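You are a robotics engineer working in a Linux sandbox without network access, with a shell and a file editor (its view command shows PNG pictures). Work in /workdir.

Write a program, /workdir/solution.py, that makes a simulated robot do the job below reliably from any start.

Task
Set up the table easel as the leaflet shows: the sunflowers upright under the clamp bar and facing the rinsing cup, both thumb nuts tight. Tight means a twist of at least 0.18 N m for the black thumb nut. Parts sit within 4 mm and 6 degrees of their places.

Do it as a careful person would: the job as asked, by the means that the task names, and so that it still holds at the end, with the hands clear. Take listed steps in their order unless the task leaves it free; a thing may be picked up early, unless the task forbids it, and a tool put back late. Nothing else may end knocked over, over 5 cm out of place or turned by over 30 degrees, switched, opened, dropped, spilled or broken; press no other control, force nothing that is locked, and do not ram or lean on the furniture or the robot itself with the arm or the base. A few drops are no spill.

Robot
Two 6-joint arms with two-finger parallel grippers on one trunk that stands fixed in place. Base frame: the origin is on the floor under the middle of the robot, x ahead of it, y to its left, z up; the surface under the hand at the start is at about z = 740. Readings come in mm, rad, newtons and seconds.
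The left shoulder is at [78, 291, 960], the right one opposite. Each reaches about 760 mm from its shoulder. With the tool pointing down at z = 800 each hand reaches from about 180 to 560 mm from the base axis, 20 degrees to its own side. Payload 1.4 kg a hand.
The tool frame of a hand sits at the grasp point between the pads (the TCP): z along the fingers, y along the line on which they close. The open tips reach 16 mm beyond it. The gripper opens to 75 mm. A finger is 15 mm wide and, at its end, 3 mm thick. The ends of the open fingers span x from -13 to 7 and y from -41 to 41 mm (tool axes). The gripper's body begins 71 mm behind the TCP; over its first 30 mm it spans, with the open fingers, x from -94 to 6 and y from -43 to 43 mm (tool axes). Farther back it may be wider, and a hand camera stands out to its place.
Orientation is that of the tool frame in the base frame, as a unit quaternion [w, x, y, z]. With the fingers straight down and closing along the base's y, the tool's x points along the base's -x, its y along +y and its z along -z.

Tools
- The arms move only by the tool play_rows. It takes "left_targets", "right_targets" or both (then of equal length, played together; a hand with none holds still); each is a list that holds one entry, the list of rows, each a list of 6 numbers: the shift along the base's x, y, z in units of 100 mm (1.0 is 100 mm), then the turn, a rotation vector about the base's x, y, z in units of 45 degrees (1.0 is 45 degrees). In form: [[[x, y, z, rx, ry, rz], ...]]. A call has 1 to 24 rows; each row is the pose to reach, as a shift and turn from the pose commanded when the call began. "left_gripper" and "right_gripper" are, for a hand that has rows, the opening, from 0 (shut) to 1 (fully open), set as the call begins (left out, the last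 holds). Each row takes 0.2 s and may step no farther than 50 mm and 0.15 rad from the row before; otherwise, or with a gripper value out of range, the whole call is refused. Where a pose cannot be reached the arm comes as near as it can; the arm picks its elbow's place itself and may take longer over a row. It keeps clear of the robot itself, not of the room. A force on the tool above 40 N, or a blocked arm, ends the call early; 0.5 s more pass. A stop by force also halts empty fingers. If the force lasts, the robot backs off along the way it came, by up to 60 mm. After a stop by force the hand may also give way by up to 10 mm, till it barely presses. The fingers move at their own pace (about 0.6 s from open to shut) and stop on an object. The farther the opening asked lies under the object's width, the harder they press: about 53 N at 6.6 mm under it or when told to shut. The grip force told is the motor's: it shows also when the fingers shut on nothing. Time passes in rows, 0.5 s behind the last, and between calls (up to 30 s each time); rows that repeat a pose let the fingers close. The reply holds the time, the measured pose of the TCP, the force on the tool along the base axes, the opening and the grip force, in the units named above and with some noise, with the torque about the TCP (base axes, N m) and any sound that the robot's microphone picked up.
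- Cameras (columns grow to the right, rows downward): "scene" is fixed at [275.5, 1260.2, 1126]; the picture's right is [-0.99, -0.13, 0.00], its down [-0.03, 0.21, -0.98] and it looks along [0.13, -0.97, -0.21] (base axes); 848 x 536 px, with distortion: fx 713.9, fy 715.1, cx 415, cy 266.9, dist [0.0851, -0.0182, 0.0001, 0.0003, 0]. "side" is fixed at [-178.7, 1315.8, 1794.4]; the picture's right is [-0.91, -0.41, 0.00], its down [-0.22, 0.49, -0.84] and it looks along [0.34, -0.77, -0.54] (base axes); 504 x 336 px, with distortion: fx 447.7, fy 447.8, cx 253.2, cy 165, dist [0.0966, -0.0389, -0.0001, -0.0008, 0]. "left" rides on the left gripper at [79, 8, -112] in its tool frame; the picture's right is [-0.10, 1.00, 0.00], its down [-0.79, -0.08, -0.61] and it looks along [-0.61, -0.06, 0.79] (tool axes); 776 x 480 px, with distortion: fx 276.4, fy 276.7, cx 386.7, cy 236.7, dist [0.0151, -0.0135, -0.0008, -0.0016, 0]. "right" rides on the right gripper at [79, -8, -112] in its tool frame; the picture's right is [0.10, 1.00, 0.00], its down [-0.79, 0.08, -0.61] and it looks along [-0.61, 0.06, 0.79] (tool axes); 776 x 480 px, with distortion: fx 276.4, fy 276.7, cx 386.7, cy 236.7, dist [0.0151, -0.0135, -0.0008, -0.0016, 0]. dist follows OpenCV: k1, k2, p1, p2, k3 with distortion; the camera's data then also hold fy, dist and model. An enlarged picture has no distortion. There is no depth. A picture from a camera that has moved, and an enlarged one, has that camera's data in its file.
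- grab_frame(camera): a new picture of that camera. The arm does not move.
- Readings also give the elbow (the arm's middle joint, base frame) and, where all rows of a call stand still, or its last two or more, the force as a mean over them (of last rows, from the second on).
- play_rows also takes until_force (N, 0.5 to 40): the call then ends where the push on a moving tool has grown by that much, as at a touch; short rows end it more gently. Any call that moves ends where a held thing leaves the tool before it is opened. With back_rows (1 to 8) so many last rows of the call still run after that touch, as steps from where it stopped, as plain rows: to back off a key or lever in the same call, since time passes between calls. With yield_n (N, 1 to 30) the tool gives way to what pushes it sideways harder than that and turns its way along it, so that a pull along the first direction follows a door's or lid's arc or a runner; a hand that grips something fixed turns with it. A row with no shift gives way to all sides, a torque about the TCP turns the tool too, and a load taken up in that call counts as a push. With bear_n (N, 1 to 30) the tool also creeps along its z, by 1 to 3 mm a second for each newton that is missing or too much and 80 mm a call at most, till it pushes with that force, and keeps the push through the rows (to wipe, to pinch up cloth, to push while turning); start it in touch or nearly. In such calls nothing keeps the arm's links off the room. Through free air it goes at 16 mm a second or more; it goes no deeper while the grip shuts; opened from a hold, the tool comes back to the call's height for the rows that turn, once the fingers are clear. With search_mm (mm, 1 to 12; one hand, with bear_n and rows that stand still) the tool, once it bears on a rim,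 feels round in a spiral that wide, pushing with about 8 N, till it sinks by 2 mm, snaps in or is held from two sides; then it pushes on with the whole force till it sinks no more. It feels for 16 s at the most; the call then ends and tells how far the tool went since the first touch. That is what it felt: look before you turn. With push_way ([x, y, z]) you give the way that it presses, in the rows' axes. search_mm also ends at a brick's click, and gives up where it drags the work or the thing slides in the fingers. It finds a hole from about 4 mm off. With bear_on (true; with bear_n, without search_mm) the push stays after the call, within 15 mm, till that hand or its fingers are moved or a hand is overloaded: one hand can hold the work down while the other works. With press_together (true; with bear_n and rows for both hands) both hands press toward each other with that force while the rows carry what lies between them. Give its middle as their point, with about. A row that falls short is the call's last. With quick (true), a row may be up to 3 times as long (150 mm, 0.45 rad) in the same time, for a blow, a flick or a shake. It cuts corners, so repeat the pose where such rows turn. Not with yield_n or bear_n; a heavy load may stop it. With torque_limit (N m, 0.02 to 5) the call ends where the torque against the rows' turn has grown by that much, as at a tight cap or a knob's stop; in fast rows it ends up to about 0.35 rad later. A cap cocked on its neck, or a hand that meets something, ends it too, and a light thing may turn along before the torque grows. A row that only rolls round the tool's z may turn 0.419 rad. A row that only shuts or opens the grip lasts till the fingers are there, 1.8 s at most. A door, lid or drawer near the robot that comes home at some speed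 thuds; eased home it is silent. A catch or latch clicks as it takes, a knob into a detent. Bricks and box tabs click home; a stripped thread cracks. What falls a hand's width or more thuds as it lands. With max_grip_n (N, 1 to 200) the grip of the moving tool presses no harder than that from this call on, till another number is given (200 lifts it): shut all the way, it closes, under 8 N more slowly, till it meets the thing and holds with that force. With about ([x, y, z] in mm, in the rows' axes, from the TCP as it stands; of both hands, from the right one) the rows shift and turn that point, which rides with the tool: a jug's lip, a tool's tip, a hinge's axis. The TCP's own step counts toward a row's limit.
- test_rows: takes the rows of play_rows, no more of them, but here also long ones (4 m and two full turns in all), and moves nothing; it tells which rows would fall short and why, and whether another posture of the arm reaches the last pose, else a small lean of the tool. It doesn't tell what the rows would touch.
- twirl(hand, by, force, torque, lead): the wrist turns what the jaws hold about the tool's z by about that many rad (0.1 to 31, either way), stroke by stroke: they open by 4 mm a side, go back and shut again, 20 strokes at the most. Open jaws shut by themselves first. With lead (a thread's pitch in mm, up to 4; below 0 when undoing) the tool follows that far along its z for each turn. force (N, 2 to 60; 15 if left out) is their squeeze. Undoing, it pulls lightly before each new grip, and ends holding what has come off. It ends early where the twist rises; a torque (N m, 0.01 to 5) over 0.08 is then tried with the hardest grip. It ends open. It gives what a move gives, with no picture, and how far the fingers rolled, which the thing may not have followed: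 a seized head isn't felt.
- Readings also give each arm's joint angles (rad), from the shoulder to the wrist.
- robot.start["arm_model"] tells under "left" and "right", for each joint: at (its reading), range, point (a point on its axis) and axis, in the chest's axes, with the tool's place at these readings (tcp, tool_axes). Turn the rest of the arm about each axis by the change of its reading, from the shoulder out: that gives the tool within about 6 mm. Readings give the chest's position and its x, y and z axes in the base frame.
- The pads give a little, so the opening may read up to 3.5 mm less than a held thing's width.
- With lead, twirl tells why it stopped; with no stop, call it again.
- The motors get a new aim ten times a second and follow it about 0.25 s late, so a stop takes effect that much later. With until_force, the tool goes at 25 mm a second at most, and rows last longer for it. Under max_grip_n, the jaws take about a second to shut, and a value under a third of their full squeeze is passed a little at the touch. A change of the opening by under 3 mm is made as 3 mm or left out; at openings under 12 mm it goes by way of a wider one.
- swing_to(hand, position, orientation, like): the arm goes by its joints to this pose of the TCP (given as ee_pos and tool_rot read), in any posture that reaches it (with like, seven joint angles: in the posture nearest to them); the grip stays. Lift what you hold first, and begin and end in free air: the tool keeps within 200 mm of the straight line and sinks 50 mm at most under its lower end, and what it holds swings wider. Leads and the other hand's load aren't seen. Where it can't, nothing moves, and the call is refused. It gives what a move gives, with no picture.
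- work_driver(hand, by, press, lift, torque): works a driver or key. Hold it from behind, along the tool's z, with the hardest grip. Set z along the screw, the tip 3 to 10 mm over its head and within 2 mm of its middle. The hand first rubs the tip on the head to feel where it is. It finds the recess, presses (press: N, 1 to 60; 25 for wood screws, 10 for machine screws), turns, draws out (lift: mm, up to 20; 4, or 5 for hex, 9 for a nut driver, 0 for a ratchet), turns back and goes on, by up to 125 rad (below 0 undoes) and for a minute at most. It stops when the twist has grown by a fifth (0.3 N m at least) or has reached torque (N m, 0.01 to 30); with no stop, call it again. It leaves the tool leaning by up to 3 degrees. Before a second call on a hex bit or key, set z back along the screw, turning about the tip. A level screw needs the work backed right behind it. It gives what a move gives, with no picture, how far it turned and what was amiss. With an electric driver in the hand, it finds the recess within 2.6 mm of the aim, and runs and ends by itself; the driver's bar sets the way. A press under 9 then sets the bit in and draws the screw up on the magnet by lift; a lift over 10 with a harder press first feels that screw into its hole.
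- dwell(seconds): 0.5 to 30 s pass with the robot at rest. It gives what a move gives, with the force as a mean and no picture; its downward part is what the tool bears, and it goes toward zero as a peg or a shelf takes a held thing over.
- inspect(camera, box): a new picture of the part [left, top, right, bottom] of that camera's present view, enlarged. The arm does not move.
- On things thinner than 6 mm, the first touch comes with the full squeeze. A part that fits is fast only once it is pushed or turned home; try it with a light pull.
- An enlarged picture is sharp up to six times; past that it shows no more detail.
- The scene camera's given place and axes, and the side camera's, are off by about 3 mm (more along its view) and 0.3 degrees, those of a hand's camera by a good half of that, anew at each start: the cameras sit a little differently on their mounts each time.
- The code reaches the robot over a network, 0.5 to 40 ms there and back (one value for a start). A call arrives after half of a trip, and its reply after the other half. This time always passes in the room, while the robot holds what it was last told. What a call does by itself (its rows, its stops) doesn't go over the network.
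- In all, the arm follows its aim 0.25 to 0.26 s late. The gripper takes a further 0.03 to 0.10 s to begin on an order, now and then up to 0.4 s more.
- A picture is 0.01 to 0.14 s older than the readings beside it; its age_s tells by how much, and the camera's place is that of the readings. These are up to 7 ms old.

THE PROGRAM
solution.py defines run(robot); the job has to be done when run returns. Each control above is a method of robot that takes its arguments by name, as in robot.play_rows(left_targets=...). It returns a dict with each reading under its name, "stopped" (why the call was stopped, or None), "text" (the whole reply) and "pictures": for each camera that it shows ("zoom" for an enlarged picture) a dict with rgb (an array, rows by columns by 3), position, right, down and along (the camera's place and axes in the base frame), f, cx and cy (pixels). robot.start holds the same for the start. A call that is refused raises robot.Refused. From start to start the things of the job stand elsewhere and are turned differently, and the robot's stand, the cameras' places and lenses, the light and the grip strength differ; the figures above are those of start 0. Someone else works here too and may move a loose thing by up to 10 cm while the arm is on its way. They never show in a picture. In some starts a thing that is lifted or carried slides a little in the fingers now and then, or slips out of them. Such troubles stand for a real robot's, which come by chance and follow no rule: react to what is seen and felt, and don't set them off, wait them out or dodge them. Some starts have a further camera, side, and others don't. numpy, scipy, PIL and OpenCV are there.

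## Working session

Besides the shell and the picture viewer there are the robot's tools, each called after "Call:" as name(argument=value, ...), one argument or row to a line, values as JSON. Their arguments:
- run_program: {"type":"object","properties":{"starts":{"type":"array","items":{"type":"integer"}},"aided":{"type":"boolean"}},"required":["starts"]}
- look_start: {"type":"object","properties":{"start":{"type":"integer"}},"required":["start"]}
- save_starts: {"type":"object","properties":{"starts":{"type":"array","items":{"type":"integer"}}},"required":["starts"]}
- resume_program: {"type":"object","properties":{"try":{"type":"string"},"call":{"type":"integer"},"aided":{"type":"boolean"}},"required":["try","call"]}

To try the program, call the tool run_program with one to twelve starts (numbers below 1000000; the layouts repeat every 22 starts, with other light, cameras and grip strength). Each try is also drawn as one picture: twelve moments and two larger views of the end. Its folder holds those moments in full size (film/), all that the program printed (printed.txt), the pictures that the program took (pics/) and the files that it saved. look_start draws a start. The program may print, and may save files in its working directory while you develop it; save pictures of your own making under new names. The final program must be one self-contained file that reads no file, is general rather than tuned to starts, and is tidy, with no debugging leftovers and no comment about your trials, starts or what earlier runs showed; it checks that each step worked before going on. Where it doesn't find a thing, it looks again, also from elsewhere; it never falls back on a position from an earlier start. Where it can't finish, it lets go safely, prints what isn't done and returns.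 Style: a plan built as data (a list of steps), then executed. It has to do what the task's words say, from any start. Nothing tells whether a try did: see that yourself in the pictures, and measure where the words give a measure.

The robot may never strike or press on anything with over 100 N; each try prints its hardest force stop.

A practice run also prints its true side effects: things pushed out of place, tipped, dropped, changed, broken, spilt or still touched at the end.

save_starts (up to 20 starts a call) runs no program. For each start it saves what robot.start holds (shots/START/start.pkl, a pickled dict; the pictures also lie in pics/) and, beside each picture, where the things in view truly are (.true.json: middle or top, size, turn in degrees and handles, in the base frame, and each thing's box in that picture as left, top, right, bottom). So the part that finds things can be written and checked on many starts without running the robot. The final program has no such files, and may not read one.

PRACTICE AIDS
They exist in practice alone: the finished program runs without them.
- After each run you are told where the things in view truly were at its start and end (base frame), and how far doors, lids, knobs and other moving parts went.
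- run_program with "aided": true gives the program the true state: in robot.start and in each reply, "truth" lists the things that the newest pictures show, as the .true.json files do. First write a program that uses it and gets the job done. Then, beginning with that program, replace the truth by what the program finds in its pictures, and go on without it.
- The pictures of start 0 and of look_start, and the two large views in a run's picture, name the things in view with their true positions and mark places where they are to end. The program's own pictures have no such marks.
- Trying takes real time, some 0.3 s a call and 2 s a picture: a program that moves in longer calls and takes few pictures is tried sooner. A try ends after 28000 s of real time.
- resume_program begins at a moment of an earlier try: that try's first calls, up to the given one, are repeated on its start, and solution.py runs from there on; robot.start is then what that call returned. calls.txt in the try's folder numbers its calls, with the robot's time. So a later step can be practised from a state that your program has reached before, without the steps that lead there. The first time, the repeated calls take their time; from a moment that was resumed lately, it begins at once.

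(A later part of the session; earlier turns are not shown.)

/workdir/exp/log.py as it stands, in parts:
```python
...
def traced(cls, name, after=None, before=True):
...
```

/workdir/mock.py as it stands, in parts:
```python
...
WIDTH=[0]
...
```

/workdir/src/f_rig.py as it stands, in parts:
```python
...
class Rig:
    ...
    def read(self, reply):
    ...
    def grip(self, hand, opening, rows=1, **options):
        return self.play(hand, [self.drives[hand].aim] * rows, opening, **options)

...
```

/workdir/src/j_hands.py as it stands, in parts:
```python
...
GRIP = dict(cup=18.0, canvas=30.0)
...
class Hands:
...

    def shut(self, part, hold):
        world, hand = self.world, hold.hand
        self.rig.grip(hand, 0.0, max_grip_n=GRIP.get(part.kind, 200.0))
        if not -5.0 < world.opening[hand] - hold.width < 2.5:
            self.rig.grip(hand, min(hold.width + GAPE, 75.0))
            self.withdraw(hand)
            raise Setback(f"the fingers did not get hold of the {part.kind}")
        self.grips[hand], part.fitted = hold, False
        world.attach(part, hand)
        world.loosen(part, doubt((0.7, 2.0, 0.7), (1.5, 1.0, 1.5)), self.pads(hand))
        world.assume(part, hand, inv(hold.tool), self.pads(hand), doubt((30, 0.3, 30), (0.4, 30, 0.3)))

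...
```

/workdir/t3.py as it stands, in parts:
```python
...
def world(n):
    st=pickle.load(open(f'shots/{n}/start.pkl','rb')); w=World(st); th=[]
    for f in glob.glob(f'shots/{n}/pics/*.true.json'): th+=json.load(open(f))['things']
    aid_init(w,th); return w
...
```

```bash
cd /workdir; cat src/i_tfind.py t11.py; for f in exp/aid.py exp/dev.py exp/log.py exp/y1.py exp/watchdog.py build.py off.py mock.py t3.py t8.py; do echo "#### $f"; cat $f; done
```

```text
# ---------------------------------------------------------------- finding the parts

MAP_CELL, MAP_CORNER, MAP_SIZE = 3.0, np.array([150.0, -690.0]), (460, 290)
ROUGH = np.diag(doubt((6.0, 6.0, 5.0), (2.5, 2.5, 3.0)) ** 2)
Guess = namedtuple("Guess", "score pose outline picture")


class Outline:
    """The footprint of a part that rests on the table in one way, as a template for each heading."""

    def __init__(self, kind, turn, rise=0.0):
        shape, rest = SHAPES[kind], pose(R=rot(turn))
        corners = apply(rest, shape.corners)
        self.rest = shifted(rest, -np.r_[apply(rest, shape.middle)[:2], corners[:, 2].min() - rise])
        self.paint = dict(nut="black", cup="grey", canvas="any", leaflet="any").get(kind, "wood")
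        top = np.ptp(corners[:, 2]) + rise
        self.levels = dict(foot=(1, PLATE_TOP), leaflet=(1,)).get(kind, (20, 75, top - 2) if top > 100 else (0.3 * top, top - 1))
        self.round = bool(shape.rounds) and kind != "post" and abs(rest[2, 2]) > 0.9
        self.headings = np.arange(0, 1 if self.round else 360 if kind == "foot" else 180, 5) * DEG
        self.flips = (0.0,) if self.round or kind in ("foot", "head", "block") else (0.0, math.pi)
        self.corners = [apply(self.rest, solid.corners) for solid in shape.solids]
        self.half = int(np.linalg.norm(np.vstack(self.corners)[:, :2], axis=1).max() / MAP_CELL) + 6

    def template(self, heading):
        inside = np.zeros((2 * self.half + 1,) * 2, np.uint8)
        for corners in self.corners:
            cells = (corners @ rot(EZ * heading).T)[:, :2] / MAP_CELL + self.half
            cv2.fillConvexPoly(inside, cv2.convexHull(np.rint(cells * 16).astype(np.int32)), 1, shift=4)
        away = cv2.distanceTransform(1 - inside, cv2.DIST_L2, 3)
        ring = (away > 0.5) & (away < 4.2)
        return (inside / inside.sum() - ring / ring.sum()).astype(np.float32)


def build_outlines():
    """For each kind: how it is laid out, and then how else it may lie after a fall."""
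    up, over, left, right = 0 * EX, math.pi * EX, -math.pi / 2 * EX, math.pi / 2 * EX
    turns = dict(foot=[up], post=[left, math.pi / 2 * EY], ledge=[up, over, left, right], clamp=[up, over, left, right],
                 head=[up, over, left], nut=[up, over], cup=[up, over, left], block=[up], leaflet=[up])
    outlines = {kind: [Outline(kind, turn) for turn in some] for kind, some in turns.items()}
    return {**outlines, "canvas": [Outline("canvas", up, 6.0)] + [Outline("canvas", turn) for turn in (left, right)]}


OUTLINES = build_outlines()


class Picture:
    """A view's colours, sorted into kinds of paint and laid out as maps of the table."""

    def __init__(self, world, view, camera):
        self.world, self.view, self.camera = world, view, camera
        rgb = view.smooth + 6.0
        tones = np.dstack([np.log(rgb[..., 0] / rgb[..., 1]), np.log(rgb[..., 2] / rgb[..., 1]), np.log(rgb.mean(-1))])
        uv, shown = self.project(0.0)
        samples = tones[uv[..., 1].astype(int), uv[..., 0].astype(int)][60:-60, 50:150][shown[60:-60, 50:150]]
        samples = samples[samples[:, 0] < -0.1]
        self.table = np.median(samples, axis=0) if len(samples) > 200 else np.array([-0.23, -0.13, 4.7])
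        red, blue, light = np.moveaxis(tones - self.table, -1, 0)
        coloured, wood = (np.hypot(red, blue) - 0.1) / 0.05, (red - blue - 0.4) / 0.12
        grey = np.minimum(coloured, -wood)
        paints = dict(any=coloured, wood=wood, grey=grey, black=np.minimum(-wood, (-0.42 - light) / 0.12))
        self.paints = {name: np.clip(mask, -1, 1).astype(np.float32) for name, mask in paints.items()}
        self.sky = blue - red > 0.06

    def project(self, level):
        y, x = np.indices(MAP_SIZE) * MAP_CELL
        P = np.dstack([x + MAP_CORNER[0], y + MAP_CORNER[1], np.full(MAP_SIZE, TABLE + level)])
        P = apply(inv(self.world.camera(self.camera)), P.reshape(-1, 3))
        uv = np.clip(self.view.project(P), 0, self.view.size - 1).astype(np.float32)
        return uv.reshape(MAP_SIZE + (2,)), self.view.shows(P).reshape(MAP_SIZE)

    def uncovered(self):
        """Where the picture shows neither the robot nor a part that is known already."""
        free, back = np.ones(self.view.rgb.shape[:2], np.uint8), inv(self.world.camera(self.camera))
        for owner, bodies in self.world.screens(self.camera).items():
            for solid, T, grow in bodies if getattr(owner, "kind", None) != "block" else ():
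                P = apply(back @ T, solid.corners * (grow if solid is BALL else 1.0))
                if (P[:, 2] > 5).sum() > 2:
                    cv2.fillConvexPoly(free, cv2.convexHull(self.view.project(P[P[:, 2] > 5]).astype(np.int32)), 0)
        return cv2.erode(free, np.ones((3, 3), np.uint8))

    def guesses(self, outline, count=3):
        mask, column = self.paints[outline.paint] * self.uncovered(), np.ones(MAP_SIZE, np.float32)
        for level in outline.levels:
            uv, shown = self.project(level)
            column = np.minimum(column, cv2.remap(mask, uv[..., 0], uv[..., 1], cv2.INTER_LINEAR) * shown)
        if (column > 0.5).sum() < 20:
            return []
        scores = np.array([cv2.filter2D(column, -1, outline.template(a), borderType=cv2.BORDER_CONSTANT) for a in outline.headings])
        best, found = scores.max(0), []
        for _ in range(count):
            j, i = np.unravel_index(best.argmax(), MAP_SIZE)
            if best[j, i] > 0.55:
                T = flat_pose(*(MAP_CORNER + MAP_CELL * np.array([i, j])), outline.headings[scores[:, j, i].argmax()])
                found.append(Guess(float(best[j, i]), T, outline, self))
            best[max(j - 10, 0):j + 11, max(i - 10, 0):i + 11] = 0.0
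        return found

    def faces_right(self, T):
        """Whether the canvas, posed like this, shows its blue sky or its plain back as it should; 0 if neither shows."""
        camera = self.world.camera(self.camera)
        sight = unit(apply(inv(T), camera[:3, 3]) - SHAPES["canvas"].middle)
        W = apply(T, [(x, 7.6 * np.sign(sight[1]), z) for x in range(-80, 81, 10) for z in range(40, 125, 10)])
        P = apply(inv(camera), W)
        shown = self.view.shows(P) & ~hidden(camera[:3, 3], W, besides(self.world.screens(self.camera), self.world.parts["canvas"]))
        if abs(sight[1]) < 0.12 or shown.sum() < 30:
            return 0.0
        u, v = self.view.project(P[shown]).astype(int).T
        return shown.sum() * abs(sight[1]) * (1 if (self.sky[v, u].mean() > 0.2) == (sight[1] < 0) else -1)


class Finder:
    def __init__(self, rig):
        self.rig, self.world = rig, rig.world

    def scan(self, cameras, fallen=False):
        """Take pictures and look in them for every part whose place is not known."""
        world, views = self.world, [(self.rig.picture(camera), camera) for camera in cameras]
        best = {}
        for view, camera in views:
            for name, fit in world.see(view, camera).items():
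                best[name] = max(best.get(name, 0.0), fit.found)
        for part in world.present():
            if best.get(part.name, 1.0) < 0.35 and part.parent is None:
                part.sure = False
        pictures = [Picture(world, view, camera) for view, camera in views]
        for part in world.parts.values():
            if not part.sure and not world.carrier(part) and self.find(part, pictures, OUTLINES[part.kind][:None if fallen else 1]):
                for view, camera in views:
                    world.see(view, camera, [part])

    def trials(self, part, guess, view, centre=None):
        """Fits of a guess's possible poses to a view, the best first, each as (share found, pose)."""
        world, camera = self.world, guess.picture.camera
        bodies, results = besides(world.screens(camera), part), []
        for flip in guess.outline.flips:
            T = guess.pose @ flat_pose(0, 0, flip, 0) @ guess.outline.rest
            fit = align(view, world.camera(camera), part.shape, T, ROUGH * (6 if part.kind == "leaflet" else 1), bodies)
            results.append((fit.found * fit.support / (fit.support + 1.0) if fit else 0.0, T))
        return sorted(results, key=lambda result: -result[0])

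    def find(self, part, pictures, outlines):
        """Try the likeliest spots for a part, each in an enlarged picture."""
        world, guesses = self.world, []
        for picture in pictures:
            if picture.camera in SIDE or max([guess.score for guess in guesses], default=0.0) < 1.35:
                guesses += [guess for outline in outlines for guess in picture.guesses(outline)]
        guesses = sorted(guesses, key=lambda guess: -guess.score)[:4 + 2 * len(outlines)]
        ranks = [self.trials(part, guess, guess.picture.view)[0][0] + 0.25 * guess.score for guess in guesses]
        for k in np.argsort(ranks)[::-1][:3]:
            guess, camera = guesses[k], guesses[k].picture.camera
            corners = apply(inv(world.camera(camera)) @ guess.pose @ guess.outline.rest,
                            part.shape.middle + (part.shape.corners - part.shape.middle) * (1 + 25 / part.shape.radius))
            box = world.lens[camera].box(corners)
            if ranks[k] < 0.7 or box is None:
                continue
            view = self.rig.picture(camera, box)
            alike = [g for g in guesses if g.picture is guess.picture and np.linalg.norm((g.pose - guess.pose)[:3, 3]) < 20]
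            found, T, guess = max(((*trial, g) for g in alike for trial in self.trials(part, g, view)), key=lambda trial: trial[0])
            if part.kind == "canvas" and T[2, 2] > 0.9:
                vote = sum(picture.faces_right(T) for picture in pictures)
                found, T = found * (vote != 0), T if vote > 0 else T @ SYMMETRY["post"][1]
            if found > (0.5 if part.kind == "leaflet" else 0.64):
                self.adopt(part, T, view, camera)
                return True
        return False

    def adopt(self, part, T, view, camera):
        world, standing = self.world, part.kind == "canvas" and T[2, 2] > 0.9
        world.put(part, None, T, doubt((0.02, 0.02, 0.3), (2.0, 0.1, 0.02)) if standing else doubt(0.05, 0.02))
        world.loosen(part, doubt((60, 60, 0), (0, 0, 8)), pose(apply(T, part.shape.middle)))
        J, fit = world.fit(view, camera, part, spread=ROUGH * (6 if part.kind == "leaflet" else 1))
        if fit:
            world.take_in(part, J, fit)
exec(open('/workdir/t3.py').read().split("if __name__")[0])
class Still:
    def __init__(s,st): s.start=st; s.n=0
    def grab_frame(s,camera): return dict(pictures={camera:s.start['pictures'][camera]})
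    def inspect(s,camera,box):
        s.n+=1; p=s.start['pictures'][camera]; v=View(p); z=min(v.size[0]/(box[2]-box[0]),1.3)
        c=(np.array(box[:2])+box[2:])/2; e=dict(p,f=p['f']*z,fy=p['f']*z,dist=np.zeros(5)); size=(np.array(box[2:])-box[:2])*z
        e['cx'],e['cy']=(v.centre-box[:2])*z; y,x=np.indices(size.astype(int)[::-1])
        uv=v.project(np.dstack([(x-e['cx'])/e['f'],(y-e['cy'])/e['f'],np.ones(x.shape)])*100).astype(np.float32)
        e['rgb']=cv2.remap(v.rgb,uv[...,0],uv[...,1],cv2.INTER_CUBIC); return dict(pictures={'zoom':e})
for n in map(int,sys.argv[1:]):
    tw=world(n); st=pickle.load(open(f'shots/{n}/start.pkl','rb')); w=World(st); r=Still(st); t=time.time()
    Finder(Rig(r,w)).scan([c for c in('left','right','scene','side') if c in w.lens]); out=[]
    for p in w.parts.values():
        if not p.known: out.append(p.name+':MISSING'); continue
        if p.kind=='leaflet': out.append(f'leaf {apply(p.local,p.shape.middle)[:2].round()} {yaw_of(p.local)/DEG:.0f}'); continue
        e=min((np.linalg.norm(apply(p.local,p.shape.middle)-apply(o.local,p.shape.middle)),min(np.linalg.norm(rotvec((inv(p.local)@o.local@S)[:3,:3])) for S in SYMMETRY['post' if p.kind=='block' else p.kind])/DEG) for o in tw.present() if o.kind==p.kind)
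        if e[0]>7 or e[1]>(3 if p.kind not in('nut','cup') else 9): out.append(f'{p.name}:{e[0]:.0f}mm/{e[1]:.0f}deg')
    print(n,' '.join(out),r.n,f'{time.time()-t:.0f}s',flush=True)
    if len(sys.argv)==2: cv2.imwrite('v.png',np.vstack([np.hstack([cv2.resize(overlay(w,w.lens[c],c),(776,480)) for c in cs]) for cs in(('left','right'),('scene','side' if 'side' in w.lens else 'scene'))]))
#### exp/aid.py
KIND={'easel foot':'foot','easel upright':'post','easel ledge':'ledge','dark clamp bar':'clamp','easel head bar':'head','sunflower canvas':'canvas','canvas block':'block','rinsing cup':'cup','black thumb nut':'nut','leaflet':'leaflet'}
def truth_pose(t):
    k=KIND[t['name']]; R=rot(EZ*t['yaw']*DEG)
    if t['tilt']>45: R=R@rot(-EX*math.pi/2)
    T=pose(np.array(t['centre'])-R@SHAPES[k].middle,R)
    T[2,3]=TABLE+(7 if k=='post' else 6 if k=='canvas' else 0)
    return k,T
def aid_init(w,things,sig=2.0):
    seen=set()
    for t in things:
        key=(t['name'],tuple(t['centre']))
        if t['name'] not in KIND or key in seen: continue
        seen.add(key); k,T=truth_pose(t)
        p=[p for p in w.parts.values() if p.kind==k and not p.known]
        if p: w.put(p[0],None,T,doubt([sig,.05,sig],[.02,1,.02]) if k=='post' else doubt([sig,sig,.05],[.02,.02,1]) if k!='canvas' else doubt([sig,sig,.3],[2,.1,1]))
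    if not w.parts['block'].known: w.put(w.parts['block'],None,shifted(w.parts['canvas'].local,-6*EZ),doubt([sig,sig,.05],[.02,.02,1]))
def overlay(w,view,camera,parts=None):
    im=view.rgb[:,:,::-1].copy(); B=w.screens(camera); C=w.camera(camera)
    for p in parts or w.present():
        E=Edges(view,C,p.shape,w.place(p),besides(B,p))
        if not len(E): continue
        pl,wo=E.nearest(4); ok=(wo[:,4]>0)&(np.abs(pl[:,4])<3*E.noise)
        for uv,o in zip(E.uv,ok): cv2.circle(im,tuple((uv*16).astype(int)),14,(0,255,0) if o else (0,0,255),-1,cv2.LINE_AA,4)
    return im
#### exp/dev.py
import pickle, time
np.set_printoptions(precision=2, suppress=True, linewidth=170)
class Spy:
    def __init__(s, robot, n=0):
        s._r, s.start, s.n, s.truth, s.last = robot, robot.start, n, {}, None
    def __getattr__(s, k):
        f = getattr(s._r, k)
        if not callable(f) or k == 'Refused': return f
        def call(**kw):
            r = f(**kw); s.n += 1; s.last = r
            if r.get('truth'): s.truth = r['truth']
            if r.get('stopped'): print(f'  [{s.n}] {k} stopped:', r['stopped'])
            return r
        return call
def save_state(rig, name, extra=None):
    w = rig.world
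    d = dict(x=w.x, P=w.P, q=w.q, play=w.play, mount=w.mount, opening=w.opening, n=rig.robot.n, extra=extra,
             lens={k: {a: b for a, b in v.__dict__.items() if a not in ('rgb', 'smooth')} for k, v in w.lens.items()},
             parts={k: {**{a: b for a, b in p.__dict__.items() if a not in ('shape', 'parent')}, 'parent': ('P', p.parent.name) if isinstance(p.parent, Part) else p.parent} for k, p in w.parts.items()},
             drives={h: dict(d.__dict__) for h, d in rig.drives.items()}, wextra={k: v for k, v in w.__dict__.items() if k in ('table',)})
    pickle.dump(d, open(name + '.pkl', 'wb')); print(f'## saved {name} at call {rig.robot.n}')
def load_state(robot, path):
    d = pickle.load(open(path, 'rb'))
    w = World(pickle.load(open('/workdir/shots/0/start.pkl', 'rb')))
    for k in ('x', 'P', 'q', 'play', 'mount', 'opening'): setattr(w, k, d[k])
    w.__dict__.update(d.get('wextra', {}))
    w.lens = {}
    for k, v in d['lens'].items():
        w.lens[k] = View.__new__(View); w.lens[k].__dict__.update(v)
    for k, v in d['parts'].items():
        w.parts[k].__dict__.update(v)
        if isinstance(v['parent'], tuple): w.parts[k].parent = w.parts[v['parent'][1]]
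    rig = Rig(Spy(robot, d['n']), w)
    for h, v in d['drives'].items(): rig.drives[h].__dict__.update(v)
    return rig, d['extra']
def shot(rig, cam, points, name, parts=None, learn=True):
    w = rig.world
    box = None if points is None else w.lens[cam].box(apply(inv(w.camera(cam)), np.array(points, float)))
    if points is not None and box is None: print('  not in view', cam, name); return
    v = rig.picture(cam, box); r = w.see(v, cam, parts) if learn else {}
    cv2.imwrite(f'o_{name}.png', overlay(w, v, cam)); cv2.imwrite(f'r_{name}.png', v.rgb[:, :, ::-1])
    print('  shot', name, cam, {k: round(f.found, 2) for k, f in r.items()})
    return r
def cube(c, r): return np.array(c) + r * np.vstack([np.eye(3), -np.eye(3)])
def rel(w, a, b, point=(0, 0, 0)):
    T = inv(w.place(b)) @ w.place(a); s = np.sqrt(np.diag(w.spread(a, b, apply(w.place(a), point))))
    return f'{apply(T, point)} rot {rotvec(T[:3, :3]) / DEG} sd {s[:3]} {s[3:] / DEG}'
def feel(rig, h):
    r = rig.reply; return f"F {np.array(r[h + '_contact_force'])} M {np.array(r[h + '_ft_torque'])} w {r[h + '_width']} g {r[h + '_grasp_force']} t {r['time']}"
def goto(rig, h, T, **kw):
    w = rig.world; p = w.held(h); t = time.time()
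    sp = Space(w, h, w.opening[h], [(p.shape, p.local)] if p else [])
    q = w.joints(h, T)
    assert slack(q) > 0, (h, q / DEG)
    way = sp.route(w.q[h], q)
    print(f'  route {h} {None if way is None else len(way)} {time.time() - t:.2f}s clear {sp.clearance(np.array([w.q[h], q]))}')
    assert way is not None
    return rig.follow(h, way[1:], **kw)
def aimcam(w, h, eye, target):
    best = None
    for a in np.arange(0, 2 * math.pi, 0.1):
        z = unit(np.array(target, float) - eye); x = unit(np.cross(z, EZ)); R = np.column_stack([x, np.cross(z, x), z]) @ rot(EZ * a) @ rot(-EX * 0.35)
        T = pose(eye, R) @ inv(w.mount[h]); q = w.joints(h, T); s = min(slack(q), 0.3) - 0.02 * abs(wrap(a))
        if best is None or s > best[0]: best = (s, T)
    return best[1]
_load_state = load_state
def load_state(robot, path):
    rig, extra = _load_state(robot, path)
    if type(robot).__name__ == 'Mock': robot.adopt(rig)
    return rig, extra
#### exp/log.py
import functools
_T0 = time.time()
def _desc(a):
    if isinstance(a, Part): return a.name
    if isinstance(a, Hold): return f"<{a.hand} pad {apply(a.tool, PAD).round()} z {a.tool[:3, 2].round(1)} tilt {a.tilt / DEG:.0f} s {a.score:.1f}>"
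    if isinstance(a, np.ndarray): return f'({a[:3, 3].round()} {yaw_of(a) / DEG:.0f})' if a.shape == (4, 4) else f'arr{a.shape}'
    if isinstance(a, (list, tuple)): return '[' + ' '.join(map(_desc, a)) + ']'
    return f'{a:.2f}' if isinstance(a, float) else str(a)
RIG = [None]
def stamp():
    r = RIG[0]; return f"[{r.robot.n} {r.reply['time']:.0f}s {time.time() - _T0:.0f}r]"
def traced(cls, name, after=None, before=True):
    f = getattr(cls, name)
    @functools.wraps(f)
    def g(self, *a, **k):
        if before: print(stamp(), name, ' '.join(map(_desc, a)), flush=True)
        r = f(self, *a, **k)
        if after: after(self, r, *a, **k)
        return r
    setattr(cls, name, g)
HANDS = [None]
def state(hand):
    H = HANDS[0]; p = H.world.held(hand); r = H.rig.reply
    if not p or p.name not in SEATS: return ''
    try: h = H.height(p)
    except TypeError: return ''
    D = inv(H.seat(p, h)) @ H.world.place(p)
    return f"h {h:.1f} d {D[:2, 3]} r {rotvec(D[:3, :3]) / DEG} F {np.array(r[hand + '_contact_force'])} M {np.array(r[hand + '_ft_torque'])}"
def inhand(hand):
    H = HANDS[0]; p = H.world.held(hand); D = pose(-PAD) @ p.local @ H.grips[hand].tool @ pose(PAD)
    return f"inhand {D[:3, 3]} {rotvec(D[:3, :3]) / DEG} foot {H.world.place(H.foot)[:2, 3]} {yaw_of(H.world.place(H.foot)) / DEG:.1f}"
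for _n in ('grasp', 'put_down', 'move_foot', 'bring', 'align', 'sink', 'release', 'park', 'station'): traced(Hands, _n)
traced(Hands, 'shut', lambda s, r, p, h: print('   shut', s.world.opening[h.hand], s.rig.reply[h.hand + '_grasp_force']), False)
traced(Hands, 'review', lambda s, r, h, *a, **k: print('  ', inhand(h), state(h)[:45]), False)
traced(Hands, 'inspect', lambda s, r, p, c: print('   SEATED', p.name, np.array(s.misfit(p, 0.0)), rel(s.world, p, s.foot)), False)
traced(Rig, 'bear', lambda s, r, h, poses, point, force, **k: print(f'     bear {len(poses)} {-force[2]:.0f}N', state(h)), False)
traced(Rig, 'settle', lambda s, r, h, *a: print(f'     settle {r:.2f}', state(h)), False)
traced(Eyes, 'search', lambda s, r, p, v: print('     SEARCH', p.name, r), False)
KEEP = [True]
def _saw(w, r, view, camera, parts=None):
    n = RIG[0].robot.n
    print(f'     see {n} {camera}', ' '.join(f'{k}:{f.found:.2f}' for k, f in r.items()))
    if KEEP[0]: cv2.imwrite(f'o{n:04d}.jpg', overlay(w, view, camera), [cv2.IMWRITE_JPEG_QUALITY, 85])
traced(World, 'see', _saw, False)
#### exp/y1.py
RESUME = None
UNTIL = 'nut1'
def run(robot):
    if RESUME: rig, extra = load_state(robot, RESUME); w = rig.world
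    else:
        w = World(robot.start); rig = Rig(Spy(robot), w); aid_init(w, robot.start['truth'], 1.0)
    RIG[0] = rig; eyes, pl = Eyes(rig), Planner(w); H = HANDS[0] = Hands(rig, eyes, pl); foot = H.foot
    if RESUME: pl.rim, H.grips = extra[0], {k: Hold(*v) for k, v in extra[1].items()}
    else:
        pl.rim = np.vstack([apply(w.place(p), p.shape.corners) for p in w.present()])
        for c in eyes.fixed + list(SIDE): w.see(w.lens[c], c)
        print('known', [p.name for p in w.present()])
    def save(n): save_state(rig, n, (pl.rim, {k: tuple(v) for k, v in H.grips.items()}))
    names = list(SEATS)
    for i, name in enumerate(names):
        p = w.parts[name]
        if p.fitted: continue
        if name == UNTIL: break
        print('=====', name)
        if name in ('post1', 'ledge') and not world_holds(w):
            m = pl.better_site(names[i:])
            if m: H.move_foot(*m)
        if not world_holds(w):
            for _ in range(3):
                hold, spot = pl.transfer(p, w.place(foot), pl.scene(p))
                H.pick(p, hold)
                if spot is None: break
                H.put_down(hold.hand, spot)
            H.bring(hold.hand); save('over_' + name)
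        hand = p.parent
        H.insert(hand); H.release(hand, foot); H.inspect(p, ['scene', OTHER[hand], hand]); save(name)
def world_holds(w): return any(w.held(h) for h in SIDE)
#### exp/watchdog.py
import os as _os, signal as _signal, threading as _threading, faulthandler as _fh, sys as _sys
_run_inner = run
def run(robot):
    def _boom(*a):
        raise SystemExit('WATCHDOG')
    def _kill():
        print('WATCHDOG kill', flush=True); _fh.dump_traceback(file=_sys.__stderr__); _os._exit(3)
    try:
        _signal.signal(_signal.SIGALRM, _boom); _signal.alarm(LIMIT_S)
    except ValueError:
        pass
    _t = _threading.Timer(LIMIT_S + 20, _kill); _t.daemon = True; _t.start()
    try:
        _run_inner(robot)
    finally:
        _t.cancel()
        try: _signal.alarm(0)
        except ValueError: pass
#### build.py
import sys, glob
def build(parts, limit, out='/workdir/solution.py'):
    txt=''
    for p in parts:
        txt+=open(p).read().rstrip('\n')+'\n\n\n'
    if limit: txt+=f'LIMIT_S = {limit}\n'+open('/workdir/exp/watchdog.py').read()
    open(out,'w').write(txt.rstrip('\n')+'\n')
    compile(txt,out,'exec')
if __name__=='__main__':
    build(sys.argv[2:], int(sys.argv[1]))
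#### off.py
import pickle, sys, time, glob, json
for f in sorted(glob.glob('/workdir/src/*.py')): exec(compile(open(f).read(),f,'exec'))
np.set_printoptions(precision=2,suppress=True,linewidth=170)
exec(open('/workdir/exp/aid.py').read())
from mont import mont
#### mock.py
import pickle, json, glob, time, os, sys
import solution as S, numpy as np
from scipy.spatial.transform import Rotation
WIDTH=[0]
if hasattr(S,'Hands'):
    _shut=S.Hands.shut
    def shut(self,part,hold): WIDTH[0]=hold.width-0.8; return _shut(self,part,hold)
    S.Hands.shut=shut; S.World.see=lambda *a,**k:{}; S.FRICTION*=0.01
class Mock:
    Refused=type('Refused',(Exception,),{})
    def __init__(s,n):
        s.start=pickle.load(open(f'/workdir/shots/{n}/start.pkl','rb'))
        th={}
        for f in glob.glob(f'/workdir/shots/{n}/pics/*.true.json'):
            for t in json.load(open(f))['things']: th[(t['name'],tuple(t['centre']))]=t
        s.start['truth']=list(th.values()); s.n=0; s.rows=0; s.r=dict(s.start,**{'left_mean force':[0,0,0],'right_mean force':[0,0,0]},time=0,stopped=None,pictures={},text='')
        s.T={h:S.forward(h,S.joints_of(h,s.start[h+'_joint angles'])) for h in S.SIDE}
    def play_rows(s,**k):
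        s.n+=1
        for h in S.SIDE:
            if h+'_targets' in k:
                rows=np.array(k[h+'_targets'][0]); s.rows+=len(rows); assert len(rows)<=24
                r=rows[-1]; T=s.T[h]; s.T[h]=T=S.pose(T[:3,3]+100*r[:3],S.rot(r[3:]*np.pi/4)@T[:3,:3]); q=S.inverse(h,T); sg=S.SIDE[h]
                s.r[h+'_joint angles']=[-sg*q[0],q[1],0,q[2],q[3],sg*q[4]+np.pi/2,sg*q[5]]; s.r[h+'_ee_pos']=list(T[:3,3])
                if h+'_gripper' in k: s.r[h+'_width']=75*k[h+'_gripper'] or WIDTH[0]
        return dict(s.r)
    def adopt(s,rig):
        for h in S.SIDE:
            s.T[h]=rig.drives[h].aim; s.play_rows(**{h+'_targets':[[[0]*6]],h+'_gripper':rig.world.opening[h]/75})
    def dwell(s,**k): return dict(s.r)
    def pic(s,c): p=dict(s.start['pictures'][c]); p['rgb']=p['rgb']*0; return p
    def grab_frame(s,camera): s.n+=1; return dict(pictures={camera:s.pic(camera)})
    def inspect(s,camera,box): s.n+=1; return dict(pictures={'zoom':s.pic(camera)})
if __name__=='__main__':
    os.chdir('/tmp')
    for n in map(int,sys.argv[1:]):
        m=Mock(n); t=time.time(); S.run(m); print(n,m.n,m.rows,time.time()-t)
#### t3.py
exec(open('/workdir/off.py').read())
def world(n):
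    st=pickle.load(open(f'shots/{n}/start.pkl','rb')); w=World(st); th=[]
    for f in glob.glob(f'shots/{n}/pics/*.true.json'): th+=json.load(open(f))['things']
    aid_init(w,th); return w
def pick_ok(w,part,hand,ignore=()):
    G=GRASPS[part.kind]; T=(w.place(part)@G.poses).reshape(-1,4,4)
    q=w.joints(hand,T); s=np.minimum(slack(q),slack(w.joints(hand,shifted(T,25*EZ)))); ok=s>0.02
    sp=Space(w,hand,min(G.widths.max()+14,75),scene={p:w.place(p) for p in w.present() if p.name not in ignore},alone=True)
    c=np.full(len(T),-9.); 
    if ok.any(): c[ok]=sp.clearance(q[ok])
    return np.where(ok&(c>1),s,-1).reshape(G.poses.shape[:2])
if __name__=='__main__':
  for n in range(20):
    w=world(n); t=time.time(); out=[]; gone=[]
    for name in ['foot']+list(SEATS):
        p=w.parts[name]; r=[]
        for h in SIDE:
            s=pick_ok(w,p,h,gone).max(1); r.append((s>0).sum())
        gone.append(name)
        out.append(f'{name[:3]} {r[0]}/{r[1]}'+('!!!' if not sum(r) else ''))
    print(n,' '.join(out),f'{time.time()-t:.1f}s')
#### t8.py
exec(open('/workdir/t3.py').read().split("if __name__")[0])
def desc(h):
    return f"{h.hand[0]} pad {apply(h.tool,PAD).round()} z {h.tool[:3,2].round(1)} tilt {h.tilt/DEG:.0f} s {h.score:.1f}"
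for n in map(int,sys.argv[1:]):
    w=world(n); t=time.time(); pl=Planner(w); foot=w.parts['foot']
    pl.rim=np.vstack([apply(w.place(p),p.shape.corners) for p in w.present()]); names=list(SEATS); out=[]
    for i,name in enumerate(names):
        if name in('post1','ledge'):
            A=w.place(foot); m=pl.better_site(names[i:])
            if m: foot.local=m[1][-1]; out.append(f'FOOT {A[:2,3].round()} {yaw_of(A)/DEG:.0f}->{foot.local[:2,3]} {yaw_of(foot.local)/DEG:.0f} {m[0].hand[0]} rise {m[1][2][2,3]-740:.0f} ({time.time()-t:.0f}s)')
        p=w.parts[name]
        try:
            for _ in range(3):
                h,spot=pl.transfer(p,foot.local,pl.scene(p))
                if not h: raise Setback()
                out.append(f"{name}:{h.hand[0]}{h.score:.1f}"+(f't{h.tilt/DEG:.0f}' if h.tilt else '')+('>' if spot is not None else ''))
                if spot is None: break
                p.local=spot
        except Setback as e: out.append(f'{name}:FAIL')
        p.parent,p.local=foot,SEATS[name].pose
    print(n,' '.join(out),f'{time.time()-t:.0f}s',flush=True)
```

View /workdir/start0/pics/000_scene.png

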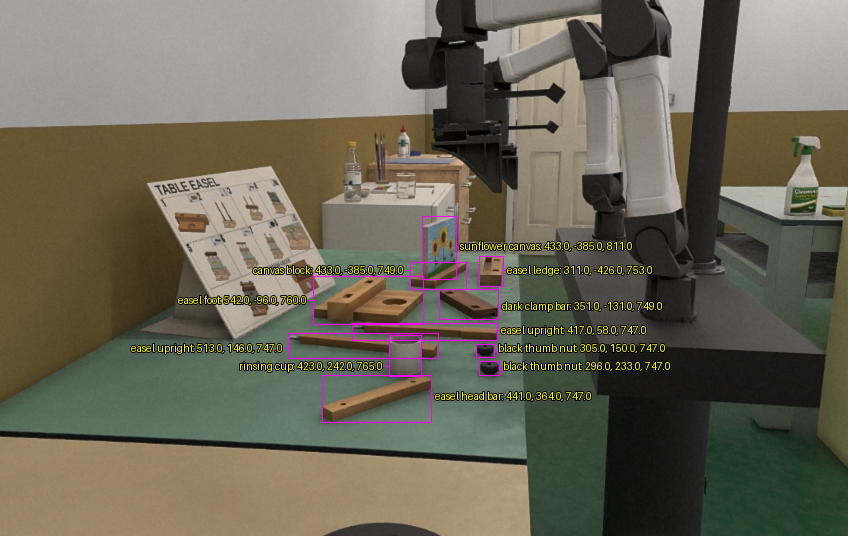

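```bash
cd /workdir; ls runs | tail -8; for s in 2 5; do echo == $s; tail -22 runs/016_start$s/printed.txt | cut -c1-220; tail -8 runs/016_start$s/calls.txt | cut -c1-260; done; nproc; free -g
```

```text
011_start5
012_start5
013_start5
014_start5
015_start5
016_start16
016_start2
016_start5
== 2
  File "<frozen runpy>", line 88, in _run_code
  File "solution.py", line 1983, in run
    _run_inner(robot)
    ~~~~~~~~~~^^^^^^^
  File "solution.py", line 1960, in run
    H.pick(p, hold)
    ~~~~~~^^^^^^^^^
  File "solution.py", line 1601, in pick
    self.grasp(part, hold)
    ~~~~~~~~~~^^^^^^^^^^^^
  File "solution.py", line 1905, in g
    r = f(self, *a, **k)
  File "solution.py", line 1580, in grasp
    self.shut(part, hold)
    ~~~~~~~~~^^^^^^^^^^^^
  File "solution.py", line 1905, in g
    r = f(self, *a, **k)
  File "solution.py", line 1588, in shut
    raise Setback(f"the fingers did not get hold of the {part.kind}")
<run_path>.Setback: the fingers did not get hold of the post
19 34.4 s inspect
20 35.6 s play_rows
21 35.6 s inspect
22 36.7 s play_rows
23 37.5 s play_rows
24 38.4 s play_rows
25 39.4 s play_rows
26 40.9 s play_rows
== 5
  File "<frozen runpy>", line 88, in _run_code
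  File "solution.py", line 1983, in run
    _run_inner(robot)
    ~~~~~~~~~~^^^^^^^
  File "solution.py", line 1960, in run
    H.pick(p, hold)
    ~~~~~~^^^^^^^^^
  File "solution.py", line 1601, in pick
    self.grasp(part, hold)
    ~~~~~~~~~~^^^^^^^^^^^^
  File "solution.py", line 1905, in g
    r = f(self, *a, **k)
  File "solution.py", line 1580, in grasp
    self.shut(part, hold)
    ~~~~~~~~~^^^^^^^^^^^^
  File "solution.py", line 1905, in g
    r = f(self, *a, **k)
  File "solution.py", line 1588, in shut
    raise Setback(f"the fingers did not get hold of the {part.kind}")
<run_path>.Setback: the fingers did not get hold of the post
66 72.9 s inspect
67 74.1 s play_rows
68 75.0 s play_rows
69 76.0 s play_rows
70 76.7 s play_rows
71 77.6 s play_rows
72 78.7 s play_rows
73 80.3 s play_rows
2
               total        used        free      shared  buff/cache   available
Mem:               3           0           3           0           0           3
Swap:              0           0           0
```

```bash
cd /workdir; python3 - <<'E'
import re
p='src/j_hands.py'; s=open(p).read()
s=s.replace('''        self.rig.grip(hand, 0.0, max_grip_n=GRIP.get(part.kind, 200.0))
        if not -5.0 < world.opening[hand] - hold.width < 2.5:
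''','''        if not self.squeeze(hand, hold.width, GRIP.get(part.kind, 200.0)):
''')
s=s.replace('''    def shut(self, part, hold):
''','''    def squeeze(self, hand, width, force):
        """Shut the fingers; tells whether they came to rest on something of this width."""
        for _ in range(4):
            self.rig.grip(hand, 0.0, max_grip_n=force)
            excess = self.world.opening[hand] - width
            if excess < 0.7 and self.rig.reply[hand + "_grasp_force"] > 0.6 * min(force, 40.0):
                break
        return -5.0 < excess < 2.5

    def shut(self, part, hold):
''')
open(p,'w').write(s)
p='exp/log.py'; s=open(p).read()
s+='''traced(Rig, 'grip', lambda s, r, h, o, *a, **k: print(f"     grip {o:.0f} -> {s.world.opening[h]} {s.reply[h + '_grasp_force']}N t {s.reply['time']}"), False)
'''
open(p,'w').write(s)
p='mock.py'; s=open(p).read()
s=s.replace("or WIDTH[0]\n","or WIDTH[0]; s.r[h+'_grasp_force']=50\n")
open(p,'w').write(s)
E
export OMP_NUM_THREADS=1 OPENBLAS_NUM_THREADS=1; python3 build.py 2400 src/*.py exp/aid.py exp/dev.py exp/log.py exp/y1.py; timeout 200 python3 mock.py 5 2>&1 | tail -5
```

```text
  File "/workdir/solution.py", line 2095, in g
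    r = f(self, *a, **k)
  File "/workdir/solution.py", line 1978, in inspect
    raise Setback(f"the {part.kind} sits {shift:.0f} mm and {turn:.0f} degrees off its place")
solution.Setback: the post sits 68 mm and 7 degrees off its place
```

Call:
run_program(
  starts=[5],
  aided=true,
)

```text
start 5: the program crashed; ended at 75 s after 69 calls; force stops 0; side effects: none; picture: runs/017_start5/film.png
truly, at the start (base frame, mm): easel foot middle [441.0, -90.0, 760.0], turned 174.0 degrees; easel upright middle [433.0, 66.0, 747.0], turned -102.0 degrees; easel upright middle [511.0, 156.0, 747.0], turned -83.0 degrees; easel ledge middle [312.0, -341.0, 753.0], turned 86.0 degrees; sunflower canvas middle [583.0, -333.0, 811.0], turned -113.0 degrees; dark clamp bar middle [433.0, -291.0, 749.0], turned 118.0 degrees; easel head bar middle [416.0, 250.0, 747.0], turned 19.0 degrees; rinsing cup middle [566.0, 329.0, 765.0], turned 174.0 degrees; black thumb nut middle [317.0, 393.0, 747.0], turned 122.0 degrees; black thumb nut middle [283.0, 308.0, 747.0], turned 92.0 degrees
truly, at the end (base frame, mm): easel foot middle [445.0, -97.0, 760.0], turned 180.0 degrees; easel upright middle [505.0, -123.0, 874.0], turned 180.0 degrees; easel upright middle [511.0, 164.0, 747.0], turned -84.0 degrees; easel ledge middle [312.0, -341.0, 753.0], turned 86.0 degrees; sunflower canvas middle [583.0, -333.0, 811.0], turned -113.0 degrees; dark clamp bar middle [433.0, -291.0, 749.0], turned 118.0 degrees; easel head bar middle [416.0, 250.0, 747.0], turned 19.0 degrees; rinsing cup middle [566.0, 329.0, 765.0], turned 174.0 degrees; black thumb nut middle [317.0, 393.0, 747.0], turned 122.0 degrees; black thumb nut middle [283.0, 308.0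, 747.0], turned 92.0 degrees; canvas block middle [583.0, -333.0, 749.0], turned -113.0 degrees; leaflet middle [807.0, -168.0, 873.0], turned -89.0 degrees
0.18 -0.34  0.23] F [ 5.8 -3.5 -3.2] M [-0.12  0.   -0.08]
     bear 2 -0N h 31.6 d [ 0.23 -1.93] r [-0.12 -0.13  0.2 ] F [-2.   1.5  0.8] M [0.15 0.1  0.05]
[47 53s 178r] sink left post1 0 10.00
     bear 2 -0N h 20.6 d [ 0.27 -1.87] r [-0.06 -0.02  0.15] F [-3.4  2.8  1.2] M [0.05 0.06 0.04]
     bear 2 -0N h 12.4 d [ 0.93 -1.41] r [-0.14 -0.16  0.04] F [-4.7  3.3  1.8] M [0.04 0.02 0.  ]
     bear 2 -0N h 1.9 d [ 0.42 -0.69] r [-0.   -0.33  0.05] F [-5.3  2.5  1.8] M [0.15 0.02 0.02]
     bear 2 -0N h -0.1 d [ 0.53 -0.66] r [ 0.01 -0.18 -0.16] F [-4.3  2.1  2. ] M [0.07 0.12 0.06]
     bear 2 2N h -0.2 d [ 0.44 -0.26] r [ 0.08 -0.17 -0.16] F [-0.1  1.6  5.9] M [ 0.24  0.13 -0.1 ]
     bear 2 5N h 1.2 d [-0.85  0.92] r [ 0.41  0.16 -0.18] F [-0.7  0.3  8.5] M [ 0.04  0.22 -0.03]
[53 59s 199r] release left foot
     bear 1 -0N h -0.8 d [0.44 0.21] r [ 0.16 -0.27 -0.16] F [-5.   2.9  1.9] M [-0.07 -0.08 -0.01]
     grip 32 -> 31.7 0.0N t 60.8
     see 57 scene foot:0.98 post1:0.95 block:0.94 clamp:0.91
     see 58 right foot:0.95 post1:0.87 clamp:0.95
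   SEATED post1 [0.42 0.86] [-60.01   0.24   3.65] rot [ 0.08 -0.16  0.84] sd [0.35 0.25 0.21] [0.17 0.32 0.34]
## saved post1 at call 58
===== post2
[58 62s 216r] grasp post2 <left pad [  0. -12. 135.] z [0. 1. 0.] tilt 0 s -1.8>
     see 60 left foot:1.00 post2:0.90 head:1.00 cup:0.46
     see 61 scene foot:0.97 post1:0.94 post2:0.91 block:0.94 clamp:0.98 head:1.00 cup:0.81 nut2:1.00
     see 63 left foot:1.00 post2:0.97 head:1.00 cup:0.64
     settle 0.60 
     grip 0 -> 0.0 40.6N t 72.0
     grip 38 -> 38.0 0.2N t 73.6
Traceback (most recent call last):
  File "solution.py", line 2174, in run
    _run_inner(robot)
    ~~~~~~~~~~^^^^^^^
  File "solution.py", line 2151, in run
    H.pick(p, hold)
    ~~~~~~^^^^^^^^^
  File "solution.py", line 1791, in pick
    self.grasp(part, hold)
    ~~~~~~~~~~^^^^^^^^^^^^
  File "solution.py", line 2095, in g
    r = f(self, *a, **k)
  File "solution.py", line 1762, in grasp
    self.shut(part, hold)
    ~~~~~~~~~^^^^^^^^^^^^
  File "solution.py", line 2095, in g
    r = f(self, *a, **k)
  File "solution.py", line 1778, in shut
    raise Setback(f"the fingers did not get hold of the {part.kind}")
<run_path>.Setback: the fingers did not get hold of the post
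```

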